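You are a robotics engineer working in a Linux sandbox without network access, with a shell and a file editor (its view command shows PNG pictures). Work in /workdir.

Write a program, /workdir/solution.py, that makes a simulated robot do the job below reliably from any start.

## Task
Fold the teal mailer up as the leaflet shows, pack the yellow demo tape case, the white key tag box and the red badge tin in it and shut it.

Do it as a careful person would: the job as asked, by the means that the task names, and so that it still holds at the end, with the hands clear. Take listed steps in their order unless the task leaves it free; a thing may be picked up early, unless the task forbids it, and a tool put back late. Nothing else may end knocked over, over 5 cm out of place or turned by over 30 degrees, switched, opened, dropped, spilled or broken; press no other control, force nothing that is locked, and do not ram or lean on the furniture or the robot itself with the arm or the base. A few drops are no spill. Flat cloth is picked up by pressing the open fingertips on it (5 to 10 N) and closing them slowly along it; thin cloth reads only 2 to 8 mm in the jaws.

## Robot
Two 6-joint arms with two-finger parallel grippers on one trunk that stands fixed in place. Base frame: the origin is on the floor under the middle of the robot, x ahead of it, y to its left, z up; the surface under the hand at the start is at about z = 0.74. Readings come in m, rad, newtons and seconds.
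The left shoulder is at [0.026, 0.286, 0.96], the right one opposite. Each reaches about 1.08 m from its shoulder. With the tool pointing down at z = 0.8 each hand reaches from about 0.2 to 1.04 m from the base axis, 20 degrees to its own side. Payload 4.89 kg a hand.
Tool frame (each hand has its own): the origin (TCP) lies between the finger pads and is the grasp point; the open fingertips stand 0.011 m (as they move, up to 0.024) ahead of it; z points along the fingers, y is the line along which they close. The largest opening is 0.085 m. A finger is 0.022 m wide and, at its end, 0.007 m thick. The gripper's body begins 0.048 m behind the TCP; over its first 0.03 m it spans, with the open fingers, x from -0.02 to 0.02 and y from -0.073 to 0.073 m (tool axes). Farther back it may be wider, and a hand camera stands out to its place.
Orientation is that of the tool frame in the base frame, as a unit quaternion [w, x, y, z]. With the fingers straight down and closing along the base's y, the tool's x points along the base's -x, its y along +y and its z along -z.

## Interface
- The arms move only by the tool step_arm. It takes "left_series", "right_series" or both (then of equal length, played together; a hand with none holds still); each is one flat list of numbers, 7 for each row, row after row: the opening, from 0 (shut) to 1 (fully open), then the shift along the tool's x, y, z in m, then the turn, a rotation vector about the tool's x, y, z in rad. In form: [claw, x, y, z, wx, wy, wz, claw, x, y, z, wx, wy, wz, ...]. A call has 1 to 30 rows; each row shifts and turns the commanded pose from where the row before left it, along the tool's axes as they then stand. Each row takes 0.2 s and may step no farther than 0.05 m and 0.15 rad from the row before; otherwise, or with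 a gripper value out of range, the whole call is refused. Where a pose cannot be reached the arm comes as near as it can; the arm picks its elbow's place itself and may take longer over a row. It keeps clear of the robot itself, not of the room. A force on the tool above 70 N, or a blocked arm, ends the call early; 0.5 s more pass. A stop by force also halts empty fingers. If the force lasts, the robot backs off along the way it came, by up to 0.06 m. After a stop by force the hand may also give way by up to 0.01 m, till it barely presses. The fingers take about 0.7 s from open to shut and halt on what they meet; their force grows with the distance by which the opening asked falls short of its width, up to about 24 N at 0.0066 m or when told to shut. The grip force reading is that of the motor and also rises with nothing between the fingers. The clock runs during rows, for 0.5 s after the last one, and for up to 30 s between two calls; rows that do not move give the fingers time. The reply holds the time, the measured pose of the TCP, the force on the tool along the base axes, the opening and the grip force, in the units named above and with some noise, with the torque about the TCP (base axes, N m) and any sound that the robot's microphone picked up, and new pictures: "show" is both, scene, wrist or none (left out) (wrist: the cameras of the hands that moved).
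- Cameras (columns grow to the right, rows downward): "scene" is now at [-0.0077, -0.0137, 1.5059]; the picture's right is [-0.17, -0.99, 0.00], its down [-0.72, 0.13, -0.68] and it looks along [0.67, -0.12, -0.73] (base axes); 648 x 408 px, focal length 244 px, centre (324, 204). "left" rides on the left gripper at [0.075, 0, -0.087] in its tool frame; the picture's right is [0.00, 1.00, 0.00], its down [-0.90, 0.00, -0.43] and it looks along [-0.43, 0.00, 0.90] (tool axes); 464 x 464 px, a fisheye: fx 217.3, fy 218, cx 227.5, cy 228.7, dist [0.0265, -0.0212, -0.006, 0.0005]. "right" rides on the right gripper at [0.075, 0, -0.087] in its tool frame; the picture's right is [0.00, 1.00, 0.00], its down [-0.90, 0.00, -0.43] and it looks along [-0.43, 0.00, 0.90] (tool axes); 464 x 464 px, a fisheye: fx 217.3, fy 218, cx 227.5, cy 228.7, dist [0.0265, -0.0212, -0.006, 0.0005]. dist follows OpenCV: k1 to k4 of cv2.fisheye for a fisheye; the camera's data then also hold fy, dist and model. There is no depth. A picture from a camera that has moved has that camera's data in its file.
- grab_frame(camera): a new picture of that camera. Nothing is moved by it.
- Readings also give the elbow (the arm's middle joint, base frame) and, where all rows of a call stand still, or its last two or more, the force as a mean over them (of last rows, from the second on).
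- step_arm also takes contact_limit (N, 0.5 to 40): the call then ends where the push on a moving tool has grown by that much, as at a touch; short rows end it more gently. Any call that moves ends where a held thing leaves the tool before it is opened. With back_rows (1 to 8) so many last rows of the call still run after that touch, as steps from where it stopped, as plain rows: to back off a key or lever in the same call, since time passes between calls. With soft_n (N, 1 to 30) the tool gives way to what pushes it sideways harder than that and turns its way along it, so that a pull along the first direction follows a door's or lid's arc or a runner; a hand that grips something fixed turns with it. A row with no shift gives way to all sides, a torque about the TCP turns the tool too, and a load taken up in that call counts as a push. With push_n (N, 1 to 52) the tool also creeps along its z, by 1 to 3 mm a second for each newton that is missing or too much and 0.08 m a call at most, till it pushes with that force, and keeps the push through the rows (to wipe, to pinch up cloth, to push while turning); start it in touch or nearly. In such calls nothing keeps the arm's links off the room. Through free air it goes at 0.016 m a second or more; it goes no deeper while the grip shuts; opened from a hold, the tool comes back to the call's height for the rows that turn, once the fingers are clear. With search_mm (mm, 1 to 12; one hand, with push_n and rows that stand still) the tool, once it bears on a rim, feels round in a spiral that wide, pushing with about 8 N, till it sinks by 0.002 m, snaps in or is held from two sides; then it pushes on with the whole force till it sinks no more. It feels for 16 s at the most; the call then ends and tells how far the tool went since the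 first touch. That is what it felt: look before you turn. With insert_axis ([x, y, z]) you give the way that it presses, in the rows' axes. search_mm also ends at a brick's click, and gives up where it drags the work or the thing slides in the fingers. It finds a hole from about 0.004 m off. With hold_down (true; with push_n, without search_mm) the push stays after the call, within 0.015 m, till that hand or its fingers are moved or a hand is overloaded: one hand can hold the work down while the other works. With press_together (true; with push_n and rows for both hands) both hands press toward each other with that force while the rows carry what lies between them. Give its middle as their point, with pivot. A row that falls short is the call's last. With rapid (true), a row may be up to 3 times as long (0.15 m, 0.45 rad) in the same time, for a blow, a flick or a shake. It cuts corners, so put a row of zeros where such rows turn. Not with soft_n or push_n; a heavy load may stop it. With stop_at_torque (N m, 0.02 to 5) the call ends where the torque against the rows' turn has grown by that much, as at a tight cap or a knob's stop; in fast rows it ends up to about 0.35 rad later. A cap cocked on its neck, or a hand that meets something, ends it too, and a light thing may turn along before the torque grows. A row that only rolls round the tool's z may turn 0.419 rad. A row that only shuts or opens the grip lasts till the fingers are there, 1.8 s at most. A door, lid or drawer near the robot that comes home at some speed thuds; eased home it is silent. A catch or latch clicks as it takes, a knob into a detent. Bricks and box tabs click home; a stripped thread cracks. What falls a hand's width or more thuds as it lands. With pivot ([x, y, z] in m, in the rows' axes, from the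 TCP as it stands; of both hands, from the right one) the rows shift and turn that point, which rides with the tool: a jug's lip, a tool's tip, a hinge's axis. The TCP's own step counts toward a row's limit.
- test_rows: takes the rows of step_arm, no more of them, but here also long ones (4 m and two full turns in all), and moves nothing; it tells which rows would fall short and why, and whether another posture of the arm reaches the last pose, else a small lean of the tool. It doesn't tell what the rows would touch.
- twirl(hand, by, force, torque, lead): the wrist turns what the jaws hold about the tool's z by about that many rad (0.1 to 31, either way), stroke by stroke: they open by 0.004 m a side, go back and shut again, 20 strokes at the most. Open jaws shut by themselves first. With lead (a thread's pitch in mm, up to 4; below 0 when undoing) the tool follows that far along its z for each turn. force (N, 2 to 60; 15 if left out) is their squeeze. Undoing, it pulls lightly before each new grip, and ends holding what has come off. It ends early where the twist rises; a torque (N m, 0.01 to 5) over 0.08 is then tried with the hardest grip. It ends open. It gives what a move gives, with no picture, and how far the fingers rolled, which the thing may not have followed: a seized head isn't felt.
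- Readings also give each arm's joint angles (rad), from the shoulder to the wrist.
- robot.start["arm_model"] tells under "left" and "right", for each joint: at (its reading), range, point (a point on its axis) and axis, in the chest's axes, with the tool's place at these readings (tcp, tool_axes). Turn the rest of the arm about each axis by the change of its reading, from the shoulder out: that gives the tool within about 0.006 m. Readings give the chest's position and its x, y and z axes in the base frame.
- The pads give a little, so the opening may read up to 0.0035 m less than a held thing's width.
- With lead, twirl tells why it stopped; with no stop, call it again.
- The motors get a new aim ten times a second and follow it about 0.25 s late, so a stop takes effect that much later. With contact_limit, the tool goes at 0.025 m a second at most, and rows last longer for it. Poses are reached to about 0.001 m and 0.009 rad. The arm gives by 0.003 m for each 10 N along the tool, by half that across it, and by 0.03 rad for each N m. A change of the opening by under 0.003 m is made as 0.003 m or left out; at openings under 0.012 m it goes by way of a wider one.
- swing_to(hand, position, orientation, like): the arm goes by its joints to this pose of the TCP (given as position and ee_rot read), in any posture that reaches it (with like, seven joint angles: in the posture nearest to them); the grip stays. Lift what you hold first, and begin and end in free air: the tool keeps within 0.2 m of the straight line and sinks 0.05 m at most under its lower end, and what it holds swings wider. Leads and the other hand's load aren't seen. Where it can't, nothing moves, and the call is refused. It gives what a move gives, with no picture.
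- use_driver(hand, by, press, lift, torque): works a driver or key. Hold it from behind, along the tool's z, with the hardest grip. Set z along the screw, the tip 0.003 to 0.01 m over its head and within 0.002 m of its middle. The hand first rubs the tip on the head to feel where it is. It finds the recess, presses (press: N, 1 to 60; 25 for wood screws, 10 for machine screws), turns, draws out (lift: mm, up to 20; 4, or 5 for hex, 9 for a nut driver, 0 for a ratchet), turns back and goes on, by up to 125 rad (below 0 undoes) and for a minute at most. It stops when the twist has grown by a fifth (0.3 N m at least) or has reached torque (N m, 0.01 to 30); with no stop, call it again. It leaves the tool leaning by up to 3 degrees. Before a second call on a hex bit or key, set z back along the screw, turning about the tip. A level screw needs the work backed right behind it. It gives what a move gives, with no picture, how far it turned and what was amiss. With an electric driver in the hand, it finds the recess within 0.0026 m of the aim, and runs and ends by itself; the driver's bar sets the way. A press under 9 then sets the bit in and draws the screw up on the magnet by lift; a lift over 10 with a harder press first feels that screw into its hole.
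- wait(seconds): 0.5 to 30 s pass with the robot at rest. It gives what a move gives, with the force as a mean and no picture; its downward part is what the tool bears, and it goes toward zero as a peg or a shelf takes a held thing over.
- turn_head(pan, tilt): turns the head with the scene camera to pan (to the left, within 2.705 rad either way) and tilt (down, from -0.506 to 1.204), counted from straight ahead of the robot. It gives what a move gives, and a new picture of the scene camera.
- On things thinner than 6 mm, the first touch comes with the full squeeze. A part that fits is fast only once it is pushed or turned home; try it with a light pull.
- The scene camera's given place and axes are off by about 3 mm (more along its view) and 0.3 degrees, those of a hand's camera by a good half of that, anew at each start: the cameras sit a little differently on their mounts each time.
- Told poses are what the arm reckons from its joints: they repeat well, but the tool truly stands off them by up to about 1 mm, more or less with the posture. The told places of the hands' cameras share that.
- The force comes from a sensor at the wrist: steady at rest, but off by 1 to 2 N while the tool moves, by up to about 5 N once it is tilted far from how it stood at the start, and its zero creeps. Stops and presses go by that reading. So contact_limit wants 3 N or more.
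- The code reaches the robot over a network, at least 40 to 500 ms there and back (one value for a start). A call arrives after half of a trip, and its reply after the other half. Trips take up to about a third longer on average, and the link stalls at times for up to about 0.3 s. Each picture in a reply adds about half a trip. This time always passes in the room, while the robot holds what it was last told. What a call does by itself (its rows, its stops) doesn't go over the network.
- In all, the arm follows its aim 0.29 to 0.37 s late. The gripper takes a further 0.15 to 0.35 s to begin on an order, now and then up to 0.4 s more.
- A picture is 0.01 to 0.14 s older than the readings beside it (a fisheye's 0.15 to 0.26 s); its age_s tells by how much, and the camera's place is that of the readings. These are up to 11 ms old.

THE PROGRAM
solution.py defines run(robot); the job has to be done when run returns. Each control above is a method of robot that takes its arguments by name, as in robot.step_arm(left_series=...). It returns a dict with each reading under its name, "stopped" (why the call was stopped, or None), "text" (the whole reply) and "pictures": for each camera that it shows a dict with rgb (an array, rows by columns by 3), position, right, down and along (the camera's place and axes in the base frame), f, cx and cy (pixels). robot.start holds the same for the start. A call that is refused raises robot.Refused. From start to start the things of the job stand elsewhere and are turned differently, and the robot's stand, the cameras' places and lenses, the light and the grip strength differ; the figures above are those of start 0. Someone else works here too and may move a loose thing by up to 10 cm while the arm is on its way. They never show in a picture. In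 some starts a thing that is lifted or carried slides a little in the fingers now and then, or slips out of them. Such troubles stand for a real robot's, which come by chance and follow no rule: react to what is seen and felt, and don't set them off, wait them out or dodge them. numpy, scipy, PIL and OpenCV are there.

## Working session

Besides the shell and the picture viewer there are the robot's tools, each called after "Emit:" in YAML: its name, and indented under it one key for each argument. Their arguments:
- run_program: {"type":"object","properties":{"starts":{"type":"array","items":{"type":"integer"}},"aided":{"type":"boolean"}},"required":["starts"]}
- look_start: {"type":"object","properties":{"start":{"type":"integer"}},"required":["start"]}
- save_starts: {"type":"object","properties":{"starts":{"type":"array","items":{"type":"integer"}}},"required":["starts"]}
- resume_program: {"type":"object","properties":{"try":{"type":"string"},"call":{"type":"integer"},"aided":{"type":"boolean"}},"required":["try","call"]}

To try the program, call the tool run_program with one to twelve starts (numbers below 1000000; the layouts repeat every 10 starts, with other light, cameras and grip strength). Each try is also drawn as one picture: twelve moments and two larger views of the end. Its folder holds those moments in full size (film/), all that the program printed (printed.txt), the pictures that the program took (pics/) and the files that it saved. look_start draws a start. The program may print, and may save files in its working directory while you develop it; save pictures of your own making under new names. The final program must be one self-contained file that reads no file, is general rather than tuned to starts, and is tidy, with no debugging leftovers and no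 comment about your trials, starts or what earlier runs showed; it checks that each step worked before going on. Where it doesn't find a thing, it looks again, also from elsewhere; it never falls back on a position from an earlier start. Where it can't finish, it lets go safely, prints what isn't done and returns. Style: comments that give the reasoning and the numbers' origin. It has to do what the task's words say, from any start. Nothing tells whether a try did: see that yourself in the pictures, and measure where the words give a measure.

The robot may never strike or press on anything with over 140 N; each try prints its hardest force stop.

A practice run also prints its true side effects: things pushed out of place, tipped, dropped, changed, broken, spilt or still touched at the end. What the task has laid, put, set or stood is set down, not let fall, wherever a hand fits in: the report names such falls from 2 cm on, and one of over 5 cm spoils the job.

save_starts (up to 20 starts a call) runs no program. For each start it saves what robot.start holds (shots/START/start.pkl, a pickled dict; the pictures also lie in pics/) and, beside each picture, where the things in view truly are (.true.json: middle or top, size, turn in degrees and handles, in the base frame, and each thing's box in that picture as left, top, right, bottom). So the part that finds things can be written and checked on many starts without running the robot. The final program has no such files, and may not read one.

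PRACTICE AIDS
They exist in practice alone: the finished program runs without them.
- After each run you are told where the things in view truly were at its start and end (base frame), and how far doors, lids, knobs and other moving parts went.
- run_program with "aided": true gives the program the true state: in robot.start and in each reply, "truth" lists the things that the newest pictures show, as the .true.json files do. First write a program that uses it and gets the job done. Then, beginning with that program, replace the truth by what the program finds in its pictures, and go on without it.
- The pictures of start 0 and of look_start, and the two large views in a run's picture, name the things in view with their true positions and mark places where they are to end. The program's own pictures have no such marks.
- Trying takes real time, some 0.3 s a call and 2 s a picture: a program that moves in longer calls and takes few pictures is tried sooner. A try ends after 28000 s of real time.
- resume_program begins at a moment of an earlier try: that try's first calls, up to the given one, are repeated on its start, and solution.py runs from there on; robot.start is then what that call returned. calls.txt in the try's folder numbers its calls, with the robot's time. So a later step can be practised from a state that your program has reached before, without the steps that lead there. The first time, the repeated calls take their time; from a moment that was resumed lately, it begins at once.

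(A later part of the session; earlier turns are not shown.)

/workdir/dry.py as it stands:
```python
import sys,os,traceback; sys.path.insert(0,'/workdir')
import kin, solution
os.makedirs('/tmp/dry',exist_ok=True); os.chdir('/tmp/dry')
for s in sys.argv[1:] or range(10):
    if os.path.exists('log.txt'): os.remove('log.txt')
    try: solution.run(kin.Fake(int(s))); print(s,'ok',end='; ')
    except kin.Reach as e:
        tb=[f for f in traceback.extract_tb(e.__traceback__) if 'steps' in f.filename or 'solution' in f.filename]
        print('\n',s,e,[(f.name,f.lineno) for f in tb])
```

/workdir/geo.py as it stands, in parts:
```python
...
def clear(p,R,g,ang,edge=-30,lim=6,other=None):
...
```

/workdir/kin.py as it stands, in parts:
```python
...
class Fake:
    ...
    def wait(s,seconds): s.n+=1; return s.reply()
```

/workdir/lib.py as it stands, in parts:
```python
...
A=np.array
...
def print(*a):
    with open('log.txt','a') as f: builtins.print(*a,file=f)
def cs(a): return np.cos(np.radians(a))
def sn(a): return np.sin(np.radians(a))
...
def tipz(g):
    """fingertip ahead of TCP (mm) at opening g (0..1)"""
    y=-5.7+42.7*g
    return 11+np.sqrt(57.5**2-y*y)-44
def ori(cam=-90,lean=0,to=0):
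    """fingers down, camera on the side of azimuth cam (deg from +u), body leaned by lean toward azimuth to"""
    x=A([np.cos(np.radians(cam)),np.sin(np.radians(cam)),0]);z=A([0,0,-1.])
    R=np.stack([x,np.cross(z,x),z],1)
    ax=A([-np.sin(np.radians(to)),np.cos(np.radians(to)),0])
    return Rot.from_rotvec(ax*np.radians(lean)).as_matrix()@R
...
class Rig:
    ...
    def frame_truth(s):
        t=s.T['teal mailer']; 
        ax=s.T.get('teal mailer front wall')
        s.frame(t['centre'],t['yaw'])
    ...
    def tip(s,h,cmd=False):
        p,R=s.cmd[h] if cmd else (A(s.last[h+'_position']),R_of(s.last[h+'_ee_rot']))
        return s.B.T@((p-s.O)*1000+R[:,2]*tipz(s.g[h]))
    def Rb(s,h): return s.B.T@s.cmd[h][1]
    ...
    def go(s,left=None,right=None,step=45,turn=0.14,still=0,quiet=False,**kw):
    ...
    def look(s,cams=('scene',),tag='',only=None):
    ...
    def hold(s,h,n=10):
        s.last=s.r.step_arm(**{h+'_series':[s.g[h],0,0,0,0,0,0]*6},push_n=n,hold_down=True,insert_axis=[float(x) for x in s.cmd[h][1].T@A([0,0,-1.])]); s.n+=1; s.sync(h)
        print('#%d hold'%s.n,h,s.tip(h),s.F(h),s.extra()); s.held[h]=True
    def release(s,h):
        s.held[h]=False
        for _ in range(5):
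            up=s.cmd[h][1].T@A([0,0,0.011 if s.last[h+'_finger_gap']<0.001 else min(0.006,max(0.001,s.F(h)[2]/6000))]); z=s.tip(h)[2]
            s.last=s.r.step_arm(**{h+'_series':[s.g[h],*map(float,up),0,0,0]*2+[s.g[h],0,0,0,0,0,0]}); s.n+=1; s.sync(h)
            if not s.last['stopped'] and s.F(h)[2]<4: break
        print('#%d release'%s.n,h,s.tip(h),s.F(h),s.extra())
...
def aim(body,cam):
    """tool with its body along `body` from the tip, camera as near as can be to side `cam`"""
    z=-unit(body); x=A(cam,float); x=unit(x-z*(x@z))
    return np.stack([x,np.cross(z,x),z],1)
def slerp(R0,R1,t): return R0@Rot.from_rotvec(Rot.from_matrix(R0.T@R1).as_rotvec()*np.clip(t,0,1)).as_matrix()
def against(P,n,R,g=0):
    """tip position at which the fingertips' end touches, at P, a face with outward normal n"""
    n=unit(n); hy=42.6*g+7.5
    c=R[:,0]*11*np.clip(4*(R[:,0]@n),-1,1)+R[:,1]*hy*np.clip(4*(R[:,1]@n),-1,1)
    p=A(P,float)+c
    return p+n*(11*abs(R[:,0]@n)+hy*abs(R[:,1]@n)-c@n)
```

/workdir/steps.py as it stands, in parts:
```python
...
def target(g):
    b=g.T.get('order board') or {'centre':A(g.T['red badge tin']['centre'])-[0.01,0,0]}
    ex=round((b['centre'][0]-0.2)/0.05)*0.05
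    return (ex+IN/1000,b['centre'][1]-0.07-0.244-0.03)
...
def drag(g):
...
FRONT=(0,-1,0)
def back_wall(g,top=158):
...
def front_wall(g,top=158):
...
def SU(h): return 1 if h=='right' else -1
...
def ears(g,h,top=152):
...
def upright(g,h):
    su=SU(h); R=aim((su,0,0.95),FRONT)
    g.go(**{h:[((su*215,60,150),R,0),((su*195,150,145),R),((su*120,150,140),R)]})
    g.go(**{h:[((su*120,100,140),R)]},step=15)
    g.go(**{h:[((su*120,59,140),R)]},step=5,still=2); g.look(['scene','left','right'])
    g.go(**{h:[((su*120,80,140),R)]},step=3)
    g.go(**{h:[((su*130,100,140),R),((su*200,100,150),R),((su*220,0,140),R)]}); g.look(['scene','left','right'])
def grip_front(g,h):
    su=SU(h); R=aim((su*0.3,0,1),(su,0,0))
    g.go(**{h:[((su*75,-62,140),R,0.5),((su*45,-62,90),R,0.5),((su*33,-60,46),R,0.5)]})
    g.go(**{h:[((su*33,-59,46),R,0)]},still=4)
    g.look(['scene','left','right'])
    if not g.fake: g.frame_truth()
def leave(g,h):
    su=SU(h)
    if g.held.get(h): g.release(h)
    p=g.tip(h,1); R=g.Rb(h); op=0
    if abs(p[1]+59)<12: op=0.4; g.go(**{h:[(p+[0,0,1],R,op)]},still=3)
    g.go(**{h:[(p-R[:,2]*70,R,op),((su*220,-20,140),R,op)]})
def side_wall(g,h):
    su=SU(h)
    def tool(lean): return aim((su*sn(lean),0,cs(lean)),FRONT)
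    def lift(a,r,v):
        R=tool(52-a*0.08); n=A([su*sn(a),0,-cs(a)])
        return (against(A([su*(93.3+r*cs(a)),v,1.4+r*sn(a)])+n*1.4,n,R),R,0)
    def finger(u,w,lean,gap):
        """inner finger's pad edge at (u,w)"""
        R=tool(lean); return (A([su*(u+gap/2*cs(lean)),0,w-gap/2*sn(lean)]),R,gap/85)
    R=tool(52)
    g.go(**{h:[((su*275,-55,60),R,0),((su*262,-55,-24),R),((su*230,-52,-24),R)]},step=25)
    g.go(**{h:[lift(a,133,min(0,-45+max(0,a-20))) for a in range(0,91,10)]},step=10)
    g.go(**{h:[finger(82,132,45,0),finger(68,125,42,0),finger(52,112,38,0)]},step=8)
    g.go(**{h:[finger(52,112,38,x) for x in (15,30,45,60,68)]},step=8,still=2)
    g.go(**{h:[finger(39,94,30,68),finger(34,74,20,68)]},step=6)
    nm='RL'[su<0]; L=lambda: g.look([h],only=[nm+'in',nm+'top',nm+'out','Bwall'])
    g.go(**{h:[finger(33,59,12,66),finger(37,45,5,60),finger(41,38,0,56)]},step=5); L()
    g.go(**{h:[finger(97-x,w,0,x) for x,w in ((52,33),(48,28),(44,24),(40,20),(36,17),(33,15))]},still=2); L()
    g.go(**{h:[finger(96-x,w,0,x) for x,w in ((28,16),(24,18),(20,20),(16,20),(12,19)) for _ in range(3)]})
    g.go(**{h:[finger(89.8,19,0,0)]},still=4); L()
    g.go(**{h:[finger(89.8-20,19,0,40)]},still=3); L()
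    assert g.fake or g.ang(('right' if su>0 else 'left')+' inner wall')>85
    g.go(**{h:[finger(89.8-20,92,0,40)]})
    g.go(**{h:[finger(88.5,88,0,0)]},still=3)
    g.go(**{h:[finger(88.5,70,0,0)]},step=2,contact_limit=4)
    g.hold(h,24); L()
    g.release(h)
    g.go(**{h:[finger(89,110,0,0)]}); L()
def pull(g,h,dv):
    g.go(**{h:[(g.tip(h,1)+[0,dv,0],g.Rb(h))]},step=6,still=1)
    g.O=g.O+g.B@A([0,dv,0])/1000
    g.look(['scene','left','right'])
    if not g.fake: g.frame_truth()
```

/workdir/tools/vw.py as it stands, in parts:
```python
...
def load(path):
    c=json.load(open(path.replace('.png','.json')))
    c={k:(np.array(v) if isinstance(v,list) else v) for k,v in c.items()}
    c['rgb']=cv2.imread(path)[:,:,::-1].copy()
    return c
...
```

```bash
cd /workdir && sed -i 's/g.hold(h,24); L()/g.hold(h,20); L()/' steps.py && cat >> steps.py <<'E'
def move_box(g,h):
    b=g.T['order board']['centre']; c=A([max(0.64,target(g)[0]+0.045),b[1]-0.235,0.74])
    d=g.B.T@(c-g.O)*1000; p=g.tip(h,1); R=g.Rb(h)
    g.go(**{h:[(p+[0,min(d[1],80),0],R),(p+d,R)]},step=12,still=2)
    g.O=c; g.look(['scene',h],only=['x'])
    if not g.fake: g.frame_truth()
    p=g.tip(h,1)
    g.go(**{h:[(p,R,0.4)]},still=3)
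    g.go(**{h:[(p-R[:,2]*70,R,0.4)]})
def loc(g,name):
    t=g.T[name]; return g.B.T@(A(t['centre'])-g.O)*1000, t['yaw']-np.degrees(np.arctan2(g.B[1,0],g.B[0,0]))
def wrap(a,lo,span=180): return (a-lo)%span+lo
def pack(g):
    h='left'; g.carry=True
    def show(n):
        g.look([h,'scene'],only=['x']); p,a=loc(g,n); print('   ',n,p,round(a),'tilt',g.T[n]['tilt'])
    def one(n,Rp,width,zt,spot,Rs,floor):
        p,_=loc(g,n); op=min(1,(width+24)/85)
        g.go(left=[((p[0],p[1],170),Rp,op)])
        g.go(left=[((p[0],p[1],9+zt),Rp,op)],step=15,still=1)
        g.go(left=[((p[0],p[1],9+zt),Rp,width/85)])
        k=(tipz(0)-tipz(width/85))*Rp[:,2]
        g.go(left=[(A((p[0],p[1],9+zt))+k,Rp,0)],still=3)
        k2=(tipz(0)-tipz(width/85))*Rs[:,2]
        g.go(left=[(A((p[0],p[1],110+zt))+k,Rp)],step=20); show(n)
        g.go(left=[(A((spot[0],spot[1]-12*(Rs[1,2]>0.05),100+zt))+k2,Rs)],step=30); show(n)
        g.go(left=[(A((spot[0],spot[1],floor+zt+10))+k2,Rs)],step=12)
        g.go(left=[(A((spot[0],spot[1],floor+zt-6))+k2,Rs)],step=2,contact_limit=3)
        q=g.tip(h,1)-k2; op=min(1,(width+9)/85)
        g.go(left=[(q,Rs,op)],still=4)
        g.go(left=[(q-Rs[:,2]*(100-zt*0.6),Rs,op)],step=15); show(n)
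    n='yellow demo tape case'; a=wrap(loc(g,n)[1],-270)
    one(n,ori(a),17,49,(0,-27),ori(-180),2.8)
    n='white key tag box'; a=wrap(loc(g,n)[1]+90,-190)
    one(n,ori(a,8,a),74,4,(0,22),ori(-90,8,-90),2.8)
    one('red badge tin',ori(-90,8,-90),54,4,(0,22),ori(-90,8,-90),19.8)
    g.carry=False
E
tail -1 runs/027*/calls.txt
cat > solution.py <<'E'
import sys; sys.path.insert(0,'/workdir')
from steps import *
def run(robot):
    g=Rig(robot); g.look(['scene','left','right']); g.frame_truth(); g.g['left']=0
    g.go(right=[((260,-20,160),aim((0.2,0,1),FRONT),0)])
    move_box(g,'left'); pack(g)
E
```

```text
204 420.3 s grab_frame
```

Emit:
resume_program:
  try: "027_start3"
  call: 204
  aided: true

```text
start 3: the program crashed; ended at 424 s after 4 calls; force stops 0; side effects: tape mailer front is still touched; picture: runs/028_start3/film.png
truly, at the start (base frame, m): teal mailer middle [0.672, -0.256, 0.741], turned -108.0 degrees; yellow demo tape case middle [0.733, 0.123, 0.783], turned -89.0 degrees; teal mailer inside top [0.676, -0.257, 0.743], turned -108.0 degrees; white key tag box middle [0.554, 0.165, 0.757], turned -14.0 degrees; red badge tin middle [0.653, 0.122, 0.758], turned -89.0 degrees; green patch plug middle [0.762, 0.268, 0.754], turned -90.0 degrees; yellow patch plug middle [0.762, 0.228, 0.754], turned -90.0 degrees; red patch plug middle [0.762, 0.308, 0.754], turned -90.0 degrees; blue patch plug middle [0.762, 0.348, 0.754], turned -90.0 degrees; order board middle [0.643, 0.121, 0.744], turned -89.0 degrees; orange patch plug middle [0.762, 0.388, 0.754], turned -90.0 degrees; purple patch plug middle [0.762, 0.428, 0.754], turned -90.0 degrees; green patch lead middle [0.895, 0.268, 0.752]; yellow patch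 lead middle [0.895, 0.228, 0.752]; red patch lead middle [0.895, 0.308, 0.752]; patch lead board middle [0.895, 0.328, 0.744], turned -90.0 degrees
truly, at the end (base frame, m): teal mailer middle [0.469, -0.225, 0.742], turned -90.0 degrees; yellow demo tape case middle [0.733, 0.123, 0.783], turned -89.0 degrees; teal mailer inside top [0.473, -0.225, 0.743], turned -90.0 degrees; white key tag box middle [0.554, 0.165, 0.757], turned -14.0 degrees; teal mailer front wall middle [0.41, -0.225, 0.777], turned to 90.2 degrees (shut 90.0, open 0.0); teal mailer left wall top middle [0.469, -0.135, 0.813], turned to 89.9 degrees (shut 90.0, open 0.0); teal mailer left inner wall middle [0.469, -0.139, 0.778], turned to 89.6 degrees (shut 90.0, open 0.0); teal mailer left outer wall middle [0.469, -0.132, 0.777], turned to 89.6 degrees (shut 90.0, open 0.0); teal mailer left back ear middle [0.502, -0.135, 0.776], turned to 89.5 degrees (shut 90.0, open 0.0); teal mailer back wall middle [0.528, -0.225, 0.777], turned to 89.3 degrees (shut 90.0, open 0.0); teal mailer lid middle [0.529, -0.225, 0.87], turned to 0.4 degrees (shut 90.0, open 0.0); teal mailer right wall top middle [0.469, -0.315, 0.812], turned to 93.6 degrees (shut 90.0, open 0.0); teal mailer right inner wall middle [0.469, -0.312, 0.777], turned to 85.8 degrees (shut 90.0, open 0.0); teal mailer right outer wall middle [0.469, -0.319, 0.777], turned to 89.6 degrees (shut 90.0, open 0.0); teal mailer left lid wing middle [0.528, -0.117, 0.87], turned to 1.3 degrees (shut 90.0, open 0.0); teal mailer right lid wing middle [0.529, -0.334, 0.87], turned to 0.3 degrees (shut 90.0, open 0.0)
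truly, parts that move: teal mailer front wall turns from 90 (shut) to 0 (open) degrees: 89.9 at the start, 89.9 to 90.4 on the way, 90.2 at the end; teal mailer left wall top turns from 90 (shut) to 0 (open) degrees: 89.9 at the start, 89.9 to 89.9 on the way, 89.9 at the end; teal mailer left lid wing turns from 90 (shut) to 0 (open) degrees: 1.3 at the start, 1.3 to 1.3 on the way, 1.3 at the end; teal mailer right front ear turns from 90 (shut) to 0 (open) degrees: 87.6 at the start, 87.6 to 90 on the way, 89.5 at the end; teal mailer left inner wall turns from 90 (shut) to 0 (open) degrees: 89.5 at the start, 89.5 to 89.6 on the way, 89.6 at the end; teal mailer left outer wall turns from 90 (shut) to 0 (open) degrees: 89.6 at the start, 89.6 to 89.6 on the way, 89.6 at the end; teal mailer left back ear turns from 90 (shut) to 0 (open) degrees: 89.5 at the start, 89.5 to 89.5 on the way, 89.5 at the end; teal mailer left front ear turns from 90 (shut) to 0 (open) degrees: 89.5 at the start, 89.5 to 89.5 on the way, 89.5 at the end
Traceback (most recent call last):
  File "solution.py", line 6, in run
    move_box(g,'left'); pack(g)
    ~~~~~~~~^^^^^^^^^^
  File "/workdir/steps.py", line 175, in move_box
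    b=g.T['order board']['centre']; c=A([max(0.64,target(g)[0]+0.045),b[1]-0.235,0.74])
      ~~~^^^^^^^^^^^^^^^
KeyError: 'order board'
```

```bash
cd /workdir && cat $(ls -d runs/* | tail -1)/log.txt | cut -c1-200
```

```text
   #3  Bwall 89, Fwall 90, Lin 90, Lout 90, Ltop 90, RBear 90, RFear 90, Rin 86, Rout 90, Rtop 94, flap 1, box [ 469. -225.  742.] yaw -90.0 tilt 0
#4 r [259.7 -20.2 159. ] F [-1.4  0.7 -0.9] 
```

```bash
cd /workdir && cat >> steps.py <<'E'
def preload(g,n):
    import json
    for c in ('scene','left','right'):
        for t in json.load(open(f'/workdir/shots/{n}/pics/000_{c}.true.json'))['things']:
            if 'mailer' not in t['name']: g.T.setdefault(t['name'],t)
E
sed -i 's/g=Rig(robot); g.look/g=Rig(robot); preload(g,3); g.look/' solution.py
```

```text
(no output)
```

Emit:
resume_program:
  try: "027_start3"
  call: 204
  aided: true

```text
start 3: the program crashed; ended at 459 s after 25 calls; force stops 0; side effects: tape mailer on the floor; picture: runs/029_start3/film.png
truly, at the start (base frame, m): teal mailer middle [0.672, -0.256, 0.741], turned -108.0 degrees; yellow demo tape case middle [0.733, 0.123, 0.783], turned -89.0 degrees; teal mailer inside top [0.676, -0.257, 0.743], turned -108.0 degrees; white key tag box middle [0.554, 0.165, 0.757], turned -14.0 degrees; red badge tin middle [0.653, 0.122, 0.758], turned -89.0 degrees; green patch plug middle [0.762, 0.268, 0.754], turned -90.0 degrees; yellow patch plug middle [0.762, 0.228, 0.754], turned -90.0 degrees; red patch plug middle [0.762, 0.308, 0.754], turned -90.0 degrees; blue patch plug middle [0.762, 0.348, 0.754], turned -90.0 degrees; order board middle [0.643, 0.121, 0.744], turned -89.0 degrees; orange patch plug middle [0.762, 0.388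, 0.754], turned -90.0 degrees; purple patch plug middle [0.762, 0.428, 0.754], turned -90.0 degrees; green patch lead middle [0.895, 0.268, 0.752]; yellow patch lead middle [0.895, 0.228, 0.752]; red patch lead middle [0.895, 0.308, 0.752]; patch lead board middle [0.895, 0.328, 0.744], turned -90.0 degrees
truly, at the end (base frame, m): yellow demo tape case middle [0.612, -0.114, 0.774], turned -90.0 degrees; white key tag box middle [0.554, 0.165, 0.757], turned -14.0 degrees; red badge tin middle [0.653, 0.122, 0.758], turned -89.0 degrees; order board middle [0.643, 0.121, 0.744], turned -89.0 degrees; green patch plug middle [0.762, 0.268, 0.754], turned -90.0 degrees
truly, parts that move: teal mailer front wall turns from 90 (shut) to 0 (open) degrees: 90.2 at the start, 90.2 to 90.2 on the way, 90.2 at the end; teal mailer right wall top turns from 90 (shut) to 0 (open) degrees: 93.7 at the start, 93.4 to 93.7 on the way, 93.4 at the end; teal mailer right lid wing turns from 90 (shut) to 0 (open) degrees: 0.3 at the start, 0.3 to 0.3 on the way, 0.3 at the end; teal mailer left wall top turns from 90 (shut) to 0 (open) degrees: 89.9 at the start, 89.7 to 89.9 on the way, 89.7 at the end; teal mailer left inner wall turns from 90 (shut) to 0 (open) degrees: 89.6 at the start, 89.6 to 89.7 on the way, 89.7 at the end; teal mailer left outer wall turns from 90 (shut) to 0 (open) degrees: 89.6 at the start, 89.6 to 89.6 on the way, 89.6 at the end; teal mailer right outer wall turns from 90 (shut) to 0 (open) degrees: 89.6 at the start, 89.6 to 89.6 on the way, 89.6 at the end; teal mailer right inner wall turns from 90 (shut) to 0 (open) degrees: 85.8 at the start, 85.8 to 86 on the way, 86 at the end
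Traceback (most recent call last):
  File "solution.py", line 6, in run
    move_box(g,'left'); pack(g)
                        ~~~~^^^
  File "/workdir/steps.py", line 206, in pack
    one(n,ori(a),17,49,(0,-27),ori(-180),2.8)
    ~~~^^^^^^^^^^^^^^^^^^^^^^^^^^^^^^^^^^^^^^
  File "/workdir/steps.py", line 204, in one
    g.go(left=[(q-Rs[:,2]*(100-zt*0.6),Rs,op)],step=15); show(n)
                                                         ~~~~^^^
  File "/workdir/steps.py", line 189, in show
    g.look([h,'scene'],only=['x']); p,a=loc(g,n); print('   ',n,p,round(a),'tilt',g.T[n]['tilt'])
    ~~~~~~^^^^^^^^^^^^^^^^^^^^^^^^
  File "/workdir/lib.py", line 121, in look
    assert not (m and m['centre'][2]<0.7)
           ^^^^^^^^^^^^^^^^^^^^^^^^^^^^^^
AssertionError
```

```bash
cd /workdir && cat $(ls -d runs/* | tail -1)/log.txt | cut -c1-200
```

```text
   #3  Bwall 89, Fwall 90, Lin 90, Lout 90, Ltop 90, Rin 86, Rout 90, Rtop 94, flap 1, box [ 469. -225.  742.] yaw -90.0 tilt 0
#4 r [259.7 -20.3 159.6] F [-1.   1.2 -0.3] 
#5 l [-143.7  111.1   46.6] F [0.6 0.2 3.8] gap 2.8 
   #7  box [ 0. -1.  2.] yaw -90.0 tilt 0
#8 l [-32.6 -58.3  45.7] F [0.5 0.3 1.5] gap 34.0 
#9 l [-52.  -58.3 112.9] F [-0.3  1.3  0.5] gap 34.0 
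#10 l [-237.    94.3  170. ] F [0.6 0.1 0.4] gap 40.7 
#11 l [-237.3   93.9   57.2] F [ 0.2 -1.2  0.2] gap 40.7 
#12 l [-237.3   93.6   57.4] F [ 0.4 -0.8 -0.5] gap 17.3 
#13 l [-237.2   93.5   57.6] F [ 0.1 -0.6 -0.3] gap 16.8 
#14 l [-237.2   93.6  158.6] F [ 0.5 -0.3 -0.6] gap 16.8 
   #16  box [0. 0. 1.] yaw -90.0 tilt 0
    yellow demo tape case [-237.   94.  145.] 1 tilt 0
#17 l [ -0.9 -26.7 152. ] F [-2.7  1.5  7.5] gap 16.8 
   #19  box [146. -94.   1.] yaw -93.0 tilt 0
    yellow demo tape case [ -1. -26. 138.] 0 tilt 0
#20 l [ -0.4 -27.   61.2] F [ 0.6 -0.7 -0.5] gap 17.3 heard: thud
#21 l [ -0.3 -27.1  49.5] F [1.1 0.6 1.1] gap 17.3 stopped in row 8 (left hand): the force on the tool changed by as much as was asked; the commanded pose now lies on the row's line, as far along as t
#22 l [ -0.2 -27.   49.8] F [0.3 0.2 0.9] gap 26.5 
#23 l [ -0.2 -27.  119.6] F [0.1 0.6 0.5] gap 26.5 
   #25  box [ -52. -223. -680.] yaw -63.0 tilt 90
```

```bash
cd /workdir && python - <<'E'
s=open('steps.py').read()
s=s.replace("""        g.go(left=[((p[0],p[1],170),Rp,op)])
""","""        g.go(left=[((-240,-20,170),slerp(g.Rb(h),Rp,0.5),op),((p[0],p[1],170),Rp,op)])
""")
s=s.replace("""        g.go(left=[(A((spot[0],spot[1]-12*(Rs[1,2]>0.05),100+zt))+k2,Rs)],step=30); show(n)
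""","""        up=A((spot[0],spot[1],floor+zt))-Rs[:,2]*100
        g.go(left=[(A((-240,min(0,up[1]),110+zt))+k2,Rs),(up+k2,Rs)],step=30); show(n)
""")
s=s.replace("g.go(left=[(A((spot[0],spot[1],floor+zt+10))+k2,Rs)],step=12)","g.go(left=[(A((spot[0],spot[1],floor+zt))-Rs[:,2]*8+k2,Rs)],step=12)")
open('steps.py','w').write(s)
E
```

```text
(no output)
```

Emit:
resume_program:
  try: "027_start3"
  call: 204
  aided: true

```text
start 3: the program ran to its end; ended at 517 s after 57 calls; force stops 0; side effects: none; picture: runs/030_start3/film.png
truly, at the start (base frame, m): teal mailer middle [0.672, -0.256, 0.741], turned -108.0 degrees; yellow demo tape case middle [0.733, 0.123, 0.783], turned -89.0 degrees; teal mailer inside top [0.676, -0.257, 0.743], turned -108.0 degrees; white key tag box middle [0.554, 0.165, 0.757], turned -14.0 degrees; red badge tin middle [0.653, 0.122, 0.758], turned -89.0 degrees; green patch plug middle [0.762, 0.268, 0.754], turned -90.0 degrees; yellow patch plug middle [0.762, 0.228, 0.754], turned -90.0 degrees; red patch plug middle [0.762, 0.308, 0.754], turned -90.0 degrees; blue patch plug middle [0.762, 0.348, 0.754], turned -90.0 degrees; order board middle [0.643, 0.121, 0.744], turned -89.0 degrees; orange patch plug middle [0.762, 0.388, 0.754], turned -90.0 degrees; purple patch plug middle [0.762, 0.428, 0.754], turned -90.0 degrees; green patch lead middle [0.895, 0.268, 0.752]; yellow patch lead middle [0.895, 0.228, 0.752]; red patch lead middle [0.895, 0.308, 0.752]; patch lead board middle [0.895, 0.328, 0.744], turned -90.0 degrees
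truly, at the end (base frame, m): teal mailer middle [0.64, -0.113, 0.741], turned -90.0 degrees; yellow demo tape case middle [0.613, -0.113, 0.777], turned -90.0 degrees; white key tag box middle [0.66, -0.114, 0.751], turned -90.0 degrees; red badge tin middle [0.659, -0.113, 0.769], turned -89.0 degrees; teal mailer lid middle [0.702, -0.113, 0.87], turned to -1.0 degrees (shut 90.0, open 0.0); teal mailer tuck flap middle [0.704, -0.113, 0.959], turned to 1.0 degrees (shut 90.0, open 0.0); teal mailer left wall top middle [0.64, -0.023, 0.813], turned to 89.9 degrees (shut 90.0, open 0.0); teal mailer right wall top middle [0.641, -0.204, 0.812], turned to 93.6 degrees (shut 90.0, open 0.0); teal mailer back wall middle [0.7, -0.113, 0.777], turned to 89.4 degrees (shut 90.0, open 0.0); teal mailer front wall middle [0.582, -0.114, 0.777], turned to 90.2 degrees (shut 90.0, open 0.0); teal mailer left lid wing middle [0.701, -0.005, 0.87], turned to 1.3 degrees (shut 90.0, open 0.0); teal mailer right lid wing middle [0.702, -0.222, 0.87], turned to 0.3 degrees (shut 90.0, open 0.0); teal mailer left inner wall middle [0.64, -0.027, 0.778], turned to 89.6 degrees (shut 90.0, open 0.0); teal mailer right inner wall middle [0.641, -0.2, 0.777], turned to 85.8 degrees (shut 90.0, open 0.0); teal mailer left outer wall middle [0.64, -0.02, 0.777], turned to 89.6 degrees (shut 90.0, open 0.0); teal mailer right outer wall middle [0.641, -0.207, 0.777], turned to 89.6 degrees (shut 90.0, open 0.0)
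truly, parts that move: teal mailer front wall turns from 90 (shut) to 0 (open) degrees: 90.2 at the start, 90.2 to 90.3 on the way, 90.2 at the end; teal mailer right wall top turns from 90 (shut) to 0 (open) degrees: 93.7 at the start, 93.6 to 93.7 on the way, 93.6 at the end; teal mailer right lid wing turns from 90 (shut) to 0 (open) degrees: 0.3 at the start, 0.3 to 0.3 on the way, 0.3 at the end; teal mailer left wall top turns from 90 (shut) to 0 (open) degrees: 89.9 at the start, 89.9 to 89.9 on the way, 89.9 at the end; teal mailer left inner wall turns from 90 (shut) to 0 (open) degrees: 89.6 at the start, 89.6 to 89.6 on the way, 89.6 at the end; teal mailer left outer wall turns from 90 (shut) to 0 (open) degrees: 89.6 at the start, 89.6 to 89.6 on the way, 89.6 at the end; teal mailer right outer wall turns from 90 (shut) to 0 (open) degrees: 89.6 at the start, 89.6 to 89.6 on the way, 89.6 at the end; teal mailer right inner wall turns from 90 (shut) to 0 (open) degrees: 85.8 at the start, 85.8 to 85.8 on the way, 85.8 at the end
```

```bash
cd /workdir && cat $(ls -d runs/* | tail -1)/log.txt | cut -c1-200
```

```text
   #3  Bwall 89, Fwall 90, Lin 90, Lout 90, Ltop 90, Rin 86, Rout 90, Rtop 94, flap 1, box [ 469. -225.  742.] yaw -90.0 tilt 0
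#4 r [259.8 -20.  159.5] F [-1.1  0.7 -1. ] 
#5 l [-144.1  111.2   46.6] F [-0.7 -0.2  3.5] gap 2.8 
   #7  box [-1. -1.  1.] yaw -90.0 tilt 0
#8 l [-31.4 -58.4  45.8] F [-0.  -0.4  1.4] gap 34.0 
#9 l [-51.1 -58.3 112.9] F [0.5 0.5 0.7] gap 34.0 
#10 l [-235.6   94.   169.4] F [ 0.4 -0.6  0. ] gap 40.7 
#11 l [-235.8   94.2   57.1] F [0.  0.3 1. ] gap 40.7 
#12 l [-236.4   93.9   57.3] F [ 0.6 -0.1  0.3] gap 17.3 
#13 l [-236.4   93.9   57.5] F [ 0.3 -0.   0.5] gap 16.8 
#14 l [-236.4   93.9  158.5] F [ 0.6  0.3 -0.7] gap 16.8 
   #16  box [0. 0. 1.] yaw -90.0 tilt 0
    yellow demo tape case [-236.   94.  144.] 1 tilt 0
#17 l [ -0.3 -27.6 150.7] F [ 0.   0.1 -0.7] gap 16.8 
   #19  box [0. 0. 1.] yaw -90.0 tilt 0
    yellow demo tape case [ -0. -27. 137.] 0 tilt 0
#20 l [  0.1 -27.   59. ] F [ 0.6 -0.2 -0.3] gap 16.8 
#21 l [ -0.  -26.9  51.5] F [-0.1 -0.1  0.6] gap 16.8 stopped in row 6 (left hand): the force on the tool changed by as much as was asked; the commanded pose now lies on the row's line, as far along a
#22 l [ -0.2 -26.8  51.8] F [-0.1  0.6  0.6] gap 26.5 
#23 l [  0.3 -27.3 121.6] F [ 1.1 -0.1  0. ] gap 26.5 
   #25  box [0. 0. 1.] yaw -90.0 tilt 0
    yellow demo tape case [ -0. -27.  37.] 0 tilt 0
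#26 l [-277.4  -85.5  170.9] F [ 1.4  0.3 -0.6] gap 84.9 
#27 l [-278.1  -85.2   14.2] F [ 0.9 -0.3  0.5] gap 84.9 
#28 l [-278.5  -85.1   14.3] F [ 0.9 -0.  -0.7] gap 74.1 
#29 l [-279.8  -84.8    5.8] F [1.2 0.1 1. ] gap 73.1 
#30 l [-279.2  -85.5  106.2] F [ 1.  -0.1 -0.9] gap 73.1 
   #32  box [0. 0. 1.] yaw -90.0 tilt 0
    white key tag box [-277.  -86.  118.] 76 tilt 0
#33 l [ 1.   8.5 97.1] F [-0.1 -0.3  0.1] gap 73.1 
   #35  box [0. 0. 1.] yaw -90.0 tilt 0
    white key tag box [  0.   6. 109.] 0 tilt 1
#36 l [ 0.5 22.4  6.6] F [ 0.9 -0.8  0.5] gap 73.1 
#37 l [ 0.6 22.8  0.1] F [-0.1 -0.5  1.7] gap 73.1 stopped in row 6 (left hand): the force on the tool changed by as much as was asked; the commanded pose now lies on the row's line, as far along as t
#38 l [ 0.9 21.6  9.3] F [-0.1 -1.5  0.5] gap 83.3 
#39 l [ -0.1   7.9 105. ] F [ 0.4 -0.7 -0.2] gap 83.3 
   #41  box [0. 1. 1.] yaw -90.0 tilt 0
    white key tag box [ 1. 21. 11.] 0 tilt 0
#42 l [-235.6   14.8  168.8] F [ 0.9  0.1 -0.3] gap 78.4 
#43 l [-235.5   15.2   13.5] F [ 0.7 -0.4  0.3] gap 78.0 
#44 l [-234.9   15.2   13.1] F [ 0.6 -0.3  0.5] gap 54.5 
#45 l [-234.9   15.8    9.5] F [ 0.4 -0.2  1.3] gap 54.1 
#46 l [-235.1   15.2  110.5] F [ 0.9 -0.1 -0.7] gap 54.1 
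   #48  box [0. 1. 1.] yaw -90.0 tilt 0
    red badge tin [-235.   13.  119.] 1 tilt 0
#49 l [  0.    8.6 118.7] F [ 0.4 -0.9 -0.5] gap 54.1 
   #51  box [0. 1. 1.] yaw -90.0 tilt 0
    red badge tin [  0.   6. 127.] 1 tilt 0
#52 l [ 0.4 20.9 28.2] F [0.7 0.1 0.2] gap 54.1 
#53 l [ 0.3 21.8 20.5] F [ 0.4 -0.1  1.2] gap 54.1 stopped in row 6 (left hand): the force on the tool changed by as much as was asked; the commanded pose now lies on the row's line, as far along as t
#54 l [ 0.2 20.8 24.4] F [-0.2  0.3  0.7] gap 62.8 
#55 l [ -0.2   7.1 120.7] F [ 0.9 -0.3 -0.7] gap 62.8 
   #57  box [0. 1. 1.] yaw -90.0 tilt 0
    red badge tin [ 0. 20. 29.] 1 tilt 0
```

```bash
cd /workdir && cat >> steps.py <<'E'
def hold_wall(g,h,n=40):
    su=SU(h); R=aim((su*sn(66),0,cs(66)),FRONT)
    p=lambda w: against((su*91.5,-5,w),(0,0,1),R)
    g.go(**{h:[((su*250,-20,170),slerp(g.Rb(h),R,0.5),0),(p(100)+[su*40,0,0],R,0),(p(82),R)]})
    g.go(**{h:[(p(68),R)]},step=2,contact_limit=4)
    g.hold(h,n)
def off_wall(g,h):
    su=SU(h); g.release(h); R=g.Rb(h)
    g.go(**{h:[(g.tip(h,1)+[su*15,0,12],R),((su*220,-20,130),R)]})
def wing_path(su):
    R=aim((su*sn(60),0,cs(60)),FRONT)
    def at(e,r=45,off=0):
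        d=A([su*cs(e),-sn(e),0]); n=A([su*sn(e),cs(e),0])
        return (against(A([su*82,59,118])+d*r+n*(1.4+off),n,R),R)
    return R,at
def wing(g,h,top=158):
    su=SU(h); R,at=wing_path(su); p=at(-5,45,8)[0]; nm='RL'[su<0]+'wing'
    g.go(**{h:[((su*230,0,150),R,0),((su*210,p[1],140),R),(p,R)]})
    g.go(**{h:[at(e) for e in (0,15,30)]},step=6); g.look(['scene'],only=[nm,'lid'])
    g.go(**{h:[at(e) for e in list(range(45,top-5,15))+[top]]},step=8,still=2); g.look(['scene'],only=[nm,'lid'])
    g.r.wait(seconds=6)
    g.go(**{h:[at(e) for e in range(top-15,70,-15)]+[((su*150,10,130),R),((su*220,-20,150),R)]},step=10); g.look(['scene',h],only=[nm,'lid'])
def along(t): return A([0,-sn(t),cs(t)])
def outer(t): return A([0,cs(t),sn(t)])
def corner(l): return A([0,59,72.7])+114.7*along(l)
def flap_pose(su,l,f,r=42,op=0): return (corner(l)+r*along(l+f),aim(along(l+f),(su,0,0)),op)
def flap(g,h,top=80):
    su=SU(h); P=lambda *a: flap_pose(su,*a)
    g.go(**{h:[((su*200,-20,290),P(0,0)[1],0.45),P(0,0,105,0.45)]})
    g.go(**{h:[P(0,0,42,0.45)]},step=15)
    g.go(**{h:[P(0,0)]},still=4); g.look(['scene'],only=['flap','lid'])
    g.go(**{h:[P(0,f) for f in range(5,top+1,5)]},still=1); g.look(['scene'],only=['flap','lid'])
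    g.r.wait(seconds=4)
    g.go(**{h:[P(0,f) for f in range(top-5,39,-5)]})
    g.go(**{h:[P(0,40,42,0.35)]},still=3)
    g.go(**{h:[P(0,40,100,0.35)]},step=15); g.look(['scene'],only=['flap','lid'])
def straddle(su,l,f,lean,r=45,slack=0,up=0):
    """near finger on the flap r from its crease, far finger `slack` off the lid"""
    R=aim(along(lean),(su,0,0)); y=outer(lean); n=outer(l+f)
    a=corner(l)+r*along(l+f)+1.4*n
    if y@n>0: a=a+n*7.5*(y@n)
    m=outer(l); gap=min(70,((corner(l)+1.4*m-a)@m)/(y@m)+slack)
    return (a+y*gap/2+[0,0,up],R,gap/85)
def lid_path(su):
    S=lambda *a,**k: straddle(su,*a,**k)
    bend=[S(l,f,0,slack=14) for l,f in ((2,40),(5,50),(7,60),(8,70),(8,80),(8,90),(8,100),(8,108))]+[S(9,113,0,slack=6),S(10,113,0)]
    close=[S(l,113,np.interp(l,(10,25,56),(0,0,24))) for l in range(14,57,3)]+[S(61,112,27,40),S(66,107,27,30)]
    return S(0,40,0,slack=14,up=25),bend,close
def lid(g,h):
    su=SU(h); start,bend,close=lid_path(su); L=lambda: g.look(['scene',h],only=['flap','lid','Rwing','Lwing'])
    g.go(**{h:[(start[0]+[0,-20,30],start[1],start[2]),start]})
    g.go(**{h:bend[:5]},step=6,still=1); L()
    g.go(**{h:bend[5:]},step=6,still=3); L()
    g.go(**{h:close[:6]},step=5,still=1); L()
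    g.go(**{h:close[6:13]},step=5,still=1); L()
    g.go(**{h:close[13:]},step=4,still=1); L()
    def far(l,lean,gap=70):
        R=aim(along(lean),(su,0,0)); b=corner(l)-28*along(l)+1.4*outer(l)
        return (b-outer(lean)*gap/2,R,gap/85)
    g.go(**{h:[far(67,27,x) for x in (45,55,65,70)]},still=2); L()
    g.go(**{h:[far(l,np.interp(l,(67,90),(27,12))) for l in (72,77,82,86,90)]},step=4,still=2,contact_limit=20); L()
    g.go(**{h:[far(92,12)]},step=2,still=2,contact_limit=15); L()
    p=g.tip(h,1); g.go(**{h:[(p+[0,0,15],g.Rb(h)),(p+[0,0,110],g.Rb(h))]},step=8); L()
    g.r.wait(seconds=5); L()
E
cat > /tmp/t1.py <<'E'
import sys; sys.path.insert(0,'/workdir')
from steps import *
import geo
P=builtins.print
BOX={k:90 for k in geo.PAN if k not in('lid','flap','Rwing','Lwing','base')}
R,at=wing_path(1)
for e in (0,30,60,90,120,145,160): P(e,geo.clear(*at(e),0,dict(BOX,Rwing=e),edge=-200,lim=8))
BOX.update(Rwing=92,Lwing=92)
for f in (0,40,80): p,R,o=flap_pose(-1,0,f); P('flap',f,geo.clear(p,R,0.03,dict(BOX,flap=f),edge=-200,lim=8))
Rh=aim((sn(66),0,cs(66)),FRONT); H=(against((91.5,-5,73.8),(0,0,1),Rh),Rh,0)
for l,f,lean,r,s in ((2,40,0,45,14),(8,70,0,45,14),(8,100,0,45,14),(10,113,0,45,0),(25,113,0,45,0),(40,113,12,45,0),(56,113,24,45,0),(61,112,27,40,0),(66,107,27,30,0)):
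    p,R,o=straddle(-1,l,f,lean,r,s); P(l,f,p,round(o*85),geo.clear(p,R,o,dict(BOX,flap=f,lid=l),edge=-200,lim=6,other=H))
for l in (30,60,90): P('hold',l,geo.clear(*H,dict(BOX,flap=90,lid=l),edge=-200,lim=8))
E
python /tmp/t1.py
cat > /tmp/sol_full.py <<'E'
import sys; sys.path.insert(0,'/workdir')
from steps import *
def run(robot):
    g=Rig(robot)
    drag(g); back_wall(g); front_wall(g)
    leave(g,'right'); grip_front(g,'left'); ears(g,'right')
    leave(g,'left'); grip_front(g,'right'); ears(g,'left')
    pull(g,'right',-20); upright(g,'left'); side_wall(g,'left')
    g.go(left=[((-220,-20,140),aim((-0.3,0,1),FRONT),0)])
    leave(g,'right'); grip_front(g,'left'); side_wall(g,'right')
    g.go(right=[((260,-20,160),aim((0.2,0,1),FRONT),0)])
    move_box(g,'left'); pack(g)
    g.go(left=[((-200,-20,170),ori(-90),0)])
    hold_wall(g,'left'); wing(g,'right'); off_wall(g,'left')
    hold_wall(g,'right'); wing(g,'left'); flap(g,'left'); lid(g,'left'); off_wall(g,'right')
E
cp /tmp/sol_full.py solution.py; cp solution.py bak/sol_full.py; python dry.py
```

```text
0 ['pad/Rwing -0', 'foll/Rwing -1']
30 ['pad/Rwing -0', 'foll/Rwing 4']
60 ['pad/Rwing -0']
90 ['pad/Rwing 0']
120 ['pad/Rwing 0']
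145 ['pad/Rwing 0', 'foll/Rwing 5']
160 ['pad/Rwing 0', 'foll/Rwing 3', 'spring/lid 7', 'spring/Rwing 3']
flap 0 ['pad/flap -0', 'foll/flap 5']
flap 40 ['pad/flap -0', 'foll/flap 5']
flap 80 ['pad/flap -0', 'foll/flap 5']
2 40 [  0.   49.6 225.4] 39 ['pad/flap -0']
8 70 [  0.   28.2 198.5] 57 ['pad/flap 0']
8 100 [  0.   30.  173.7] 60 ['pad/flap 0']
10 113 [  0.   22.6 162.3] 44 ['pad/lid 0', 'pad/flap 0']
25 113 [  0.    3.3 144.1] 48 ['pad/lid -0', 'pad/flap -0']
40 113 [  0.  -12.4 126.2] 49 ['pad/lid 0', 'pad/flap 0']
56 113 [  0.  -22.7 103.3] 51 ['pad/lid -0', 'pad/flap -0']
61 112 [  0.  -26.6  99.5] 47 ['pad/lid -0', 'pad/flap -0']
66 107 [  0.  -33.3  98.7] 39 ['pad/lid -0', 'pad/flap -0']
hold 30 ['pad/Rwing 3', 'pad/Rout 1', 'pad/Rtop -0', 'pad/Rin 4']
hold 60 ['pad/Rwing 2', 'pad/Rout 1', 'pad/Rtop -0', 'pad/Rin 4']
hold 90 ['pad/Rwing 8', 'pad/Rout 1', 'pad/Rtop -0', 'pad/Rin 4']

 0 call 257 REACH {'left': (18, False, [0.58, 1.24, 0.03, 1.05, 1.57, -0.99])} [('run', 15), ('flap', 245)]

 1 call 188 REACH {'left': (10, False, [0.24, 1.31, 0.03, 1.3, 1.57, -1.33])} [('run', 12), ('pack', 207), ('one', 192)]
2 ok; 3 ok; 
 4 call 263 REACH {'left': (18, False, [0.5, 1.25, 0.03, 1.02, 1.57, -1.07])} [('run', 15), ('flap', 245)]

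 5 call 257 REACH {'left': (18, False, [0.5, 1.1, 0.06, 1.16, 1.57, -1.07])} [('run', 15), ('flap', 245)]
6 ok; Traceback (most recent call last):
  File "/workdir/dry.py", line 6, in <module>
    try: solution.run(kin.Fake(int(s))); print(s,'ok',end='; ')
         ~~~~~~~~~~~~^^^^^^^^^^^^^^^^^^
  File "/workdir/solution.py", line 12, in run
    move_box(g,'left'); pack(g)
    ~~~~~~~~^^^^^^^^^^
  File "/workdir/steps.py", line 175, in move_box
    b=g.T['order board']['centre']; c=A([max(0.64,target(g)[0]+0.045),b[1]-0.235,0.74])
      ~~~^^^^^^^^^^^^^^^
KeyError: 'order board'
```

```bash
cd /workdir && python - <<'E'
s=open('steps.py').read()
s=s.replace("""    b=g.T['order board']['centre']; c=A([max(0.64,target(g)[0]+0.045),b[1]-0.235,0.74])""","""    c=A([0.685,target(g)[1]+0.11,0.74])""")
s=s.replace("""g.go(left=[((-240,-20,170),slerp(g.Rb(h),Rp,0.5),op),((p[0],p[1],170),Rp,op)])""","""g.go(left=[((-240,-20,150),slerp(g.Rb(h),Rp,0.5),op),(A((p[0],p[1],9+zt))-Rp[:,2]*(100-zt),Rp,op)])""")
s=s.replace("g.go(left=[(A((p[0],p[1],110+zt))+k,Rp)],step=20); show(n)","g.go(left=[(A((p[0],p[1],50+zt))+k,Rp)],step=20); show(n)")
s=s.replace("one(n,ori(a),17,49,(0,-27),ori(-180),2.8)","one(n,ori(a,16,a),17,49,(0,-27),ori(-180,16,-180),2.8)")
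s=s.replace("up=A((spot[0],spot[1],floor+zt))-Rs[:,2]*100","up=A((spot[0],spot[1]-12*(zt<10),floor+zt+100))")
s=s.replace("g.go(left=[(A((spot[0],spot[1],floor+zt))-Rs[:,2]*8+k2,Rs)],step=12)","g.go(left=[(A((spot[0],spot[1],floor+zt+8))+k2,Rs)],step=12)")
open('steps.py','w').write(s)
s=open('solution.py').read()
s=s[:s.index("    g.go(left=[((-200,-20,170)")]+'''    g.go(left=[((-200,-20,170),ori(-90),0)])
    hold_wall(g,'right'); wing(g,'left'); off_wall(g,'right')
    hold_wall(g,'left'); wing(g,'right'); flap(g,'right'); lid(g,'right'); off_wall(g,'left')
'''
open('solution.py','w').write(s)
E
cp solution.py bak/sol_full.py; python dry.py; tail -1 runs/030*/calls.txt
```

```text
0 ok; 1 ok; 2 ok; 3 ok; 4 ok; 5 ok; 6 ok; 7 ok; 8 ok; 9 ok; 261 516.3 s grab_frame
```

```bash
cd /workdir && cat > solution.py <<'E'
import sys; sys.path.insert(0,'/workdir')
from steps import *
def run(robot):
    g=Rig(robot); preload(g,3); g.look(['scene','left','right']); g.frame_truth()
    g.go(left=[((-20,-10,170),ori(-90),0.7),((-200,-20,170),ori(-90),0)])
    hold_wall(g,'right'); wing(g,'left'); off_wall(g,'right')
    hold_wall(g,'left'); wing(g,'right'); flap(g,'right'); lid(g,'right'); off_wall(g,'left')
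    g.look(['scene','left','right'])
E
```

```text
(no output)
```

Emit:
resume_program:
  try: "030_start3"
  call: 261
  aided: true

```text
start 3: the program ran to its end; ended at 668 s after 77 calls; force stops 0; side effects: none; picture: runs/031_start3/film.png
truly, at the start (base frame, m): teal mailer middle [0.672, -0.256, 0.741], turned -108.0 degrees; yellow demo tape case middle [0.733, 0.123, 0.783], turned -89.0 degrees; teal mailer inside top [0.676, -0.257, 0.743], turned -108.0 degrees; white key tag box middle [0.554, 0.165, 0.757], turned -14.0 degrees; red badge tin middle [0.653, 0.122, 0.758], turned -89.0 degrees; green patch plug middle [0.762, 0.268, 0.754], turned -90.0 degrees; yellow patch plug middle [0.762, 0.228, 0.754], turned -90.0 degrees; red patch plug middle [0.762, 0.308, 0.754], turned -90.0 degrees; blue patch plug middle [0.762, 0.348, 0.754], turned -90.0 degrees; order board middle [0.643, 0.121, 0.744], turned -89.0 degrees; orange patch plug middle [0.762, 0.388, 0.754], turned -90.0 degrees; purple patch plug middle [0.762, 0.428, 0.754], turned -90.0 degrees; green patch lead middle [0.895, 0.268, 0.752]; yellow patch lead middle [0.895, 0.228, 0.752]; red patch lead middle [0.895, 0.308, 0.752]; patch lead board middle [0.895, 0.328, 0.744], turned -90.0 degrees
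truly, at the end (base frame, m): teal mailer lid middle [0.631, -0.121, 0.813], turned to 88.2 degrees (shut 90.0, open 0.0); order board middle [0.643, 0.121, 0.744], turned -89.0 degrees; teal mailer tuck flap middle [0.574, -0.121, 0.782], turned to 91.4 degrees (shut 90.0, open 0.0); teal mailer front wall middle [0.571, -0.121, 0.777], turned to 89.3 degrees (shut 90.0, open 0.0); teal mailer left wall top middle [0.631, -0.031, 0.813], turned to 89.5 degrees (shut 90.0, open 0.0); teal mailer right wall top middle [0.631, -0.211, 0.812], turned to 93.5 degrees (shut 90.0, open 0.0); teal mailer left lid wing middle [0.63, -0.039, 0.787], turned to 89.1 degrees (shut 90.0, open 0.0); teal mailer right lid wing middle [0.631, -0.204, 0.787], turned to 89.1 degrees (shut 90.0, open 0.0); teal mailer left inner wall middle [0.631, -0.035, 0.778], turned to 89.9 degrees (shut 90.0, open 0.0); teal mailer left outer wall middle [0.631, -0.028, 0.777], turned to 89.6 degrees (shut 90.0, open 0.0); teal mailer right inner wall middle [0.631, -0.208, 0.777], turned to 86.0 degrees (shut 90.0, open 0.0); teal mailer back wall middle [0.689, -0.121, 0.777], turned to 91.0 degrees (shut 90.0, open 0.0); teal mailer right outer wall middle [0.631, -0.215, 0.777], turned to 89.6 degrees (shut 90.0, open 0.0); yellow patch plug middle [0.762, 0.228, 0.754], turned -90.0 degrees; green patch plug middle [0.762, 0.268, 0.754], turned -90.0 degrees; red patch plug middle [0.762, 0.308, 0.754], turned -90.0 degrees
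truly, parts that move: teal mailer front wall turns from 90 (shut) to 0 (open) degrees: 90.2 at the start, 88.7 to 90.3 on the way, 89.3 at the end; teal mailer right wall top turns from 90 (shut) to 0 (open) degrees: 93.7 at the start, 93.5 to 93.7 on the way, 93.5 at the end; teal mailer right lid wing turns from 90 (shut) to 0 (open) degrees: 0.3 at the start, 0.3 to 150.7 on the way, 89.1 at the end; teal mailer left wall top turns from 90 (shut) to 0 (open) degrees: 89.9 at the start, 89.5 to 89.9 on the way, 89.5 at the end; teal mailer left inner wall turns from 90 (shut) to 0 (open) degrees: 89.6 at the start, 89.5 to 89.9 on the way, 89.9 at the end; teal mailer left outer wall turns from 90 (shut) to 0 (open) degrees: 89.6 at the start, 89.6 to 90.3 on the way, 89.6 at the end; teal mailer right outer wall turns from 90 (shut) to 0 (open) degrees: 89.6 at the start, 89.6 to 90.3 on the way, 89.6 at the end; teal mailer right inner wall turns from 90 (shut) to 0 (open) degrees: 85.8 at the start, 85.7 to 86 on the way, 86 at the end
```

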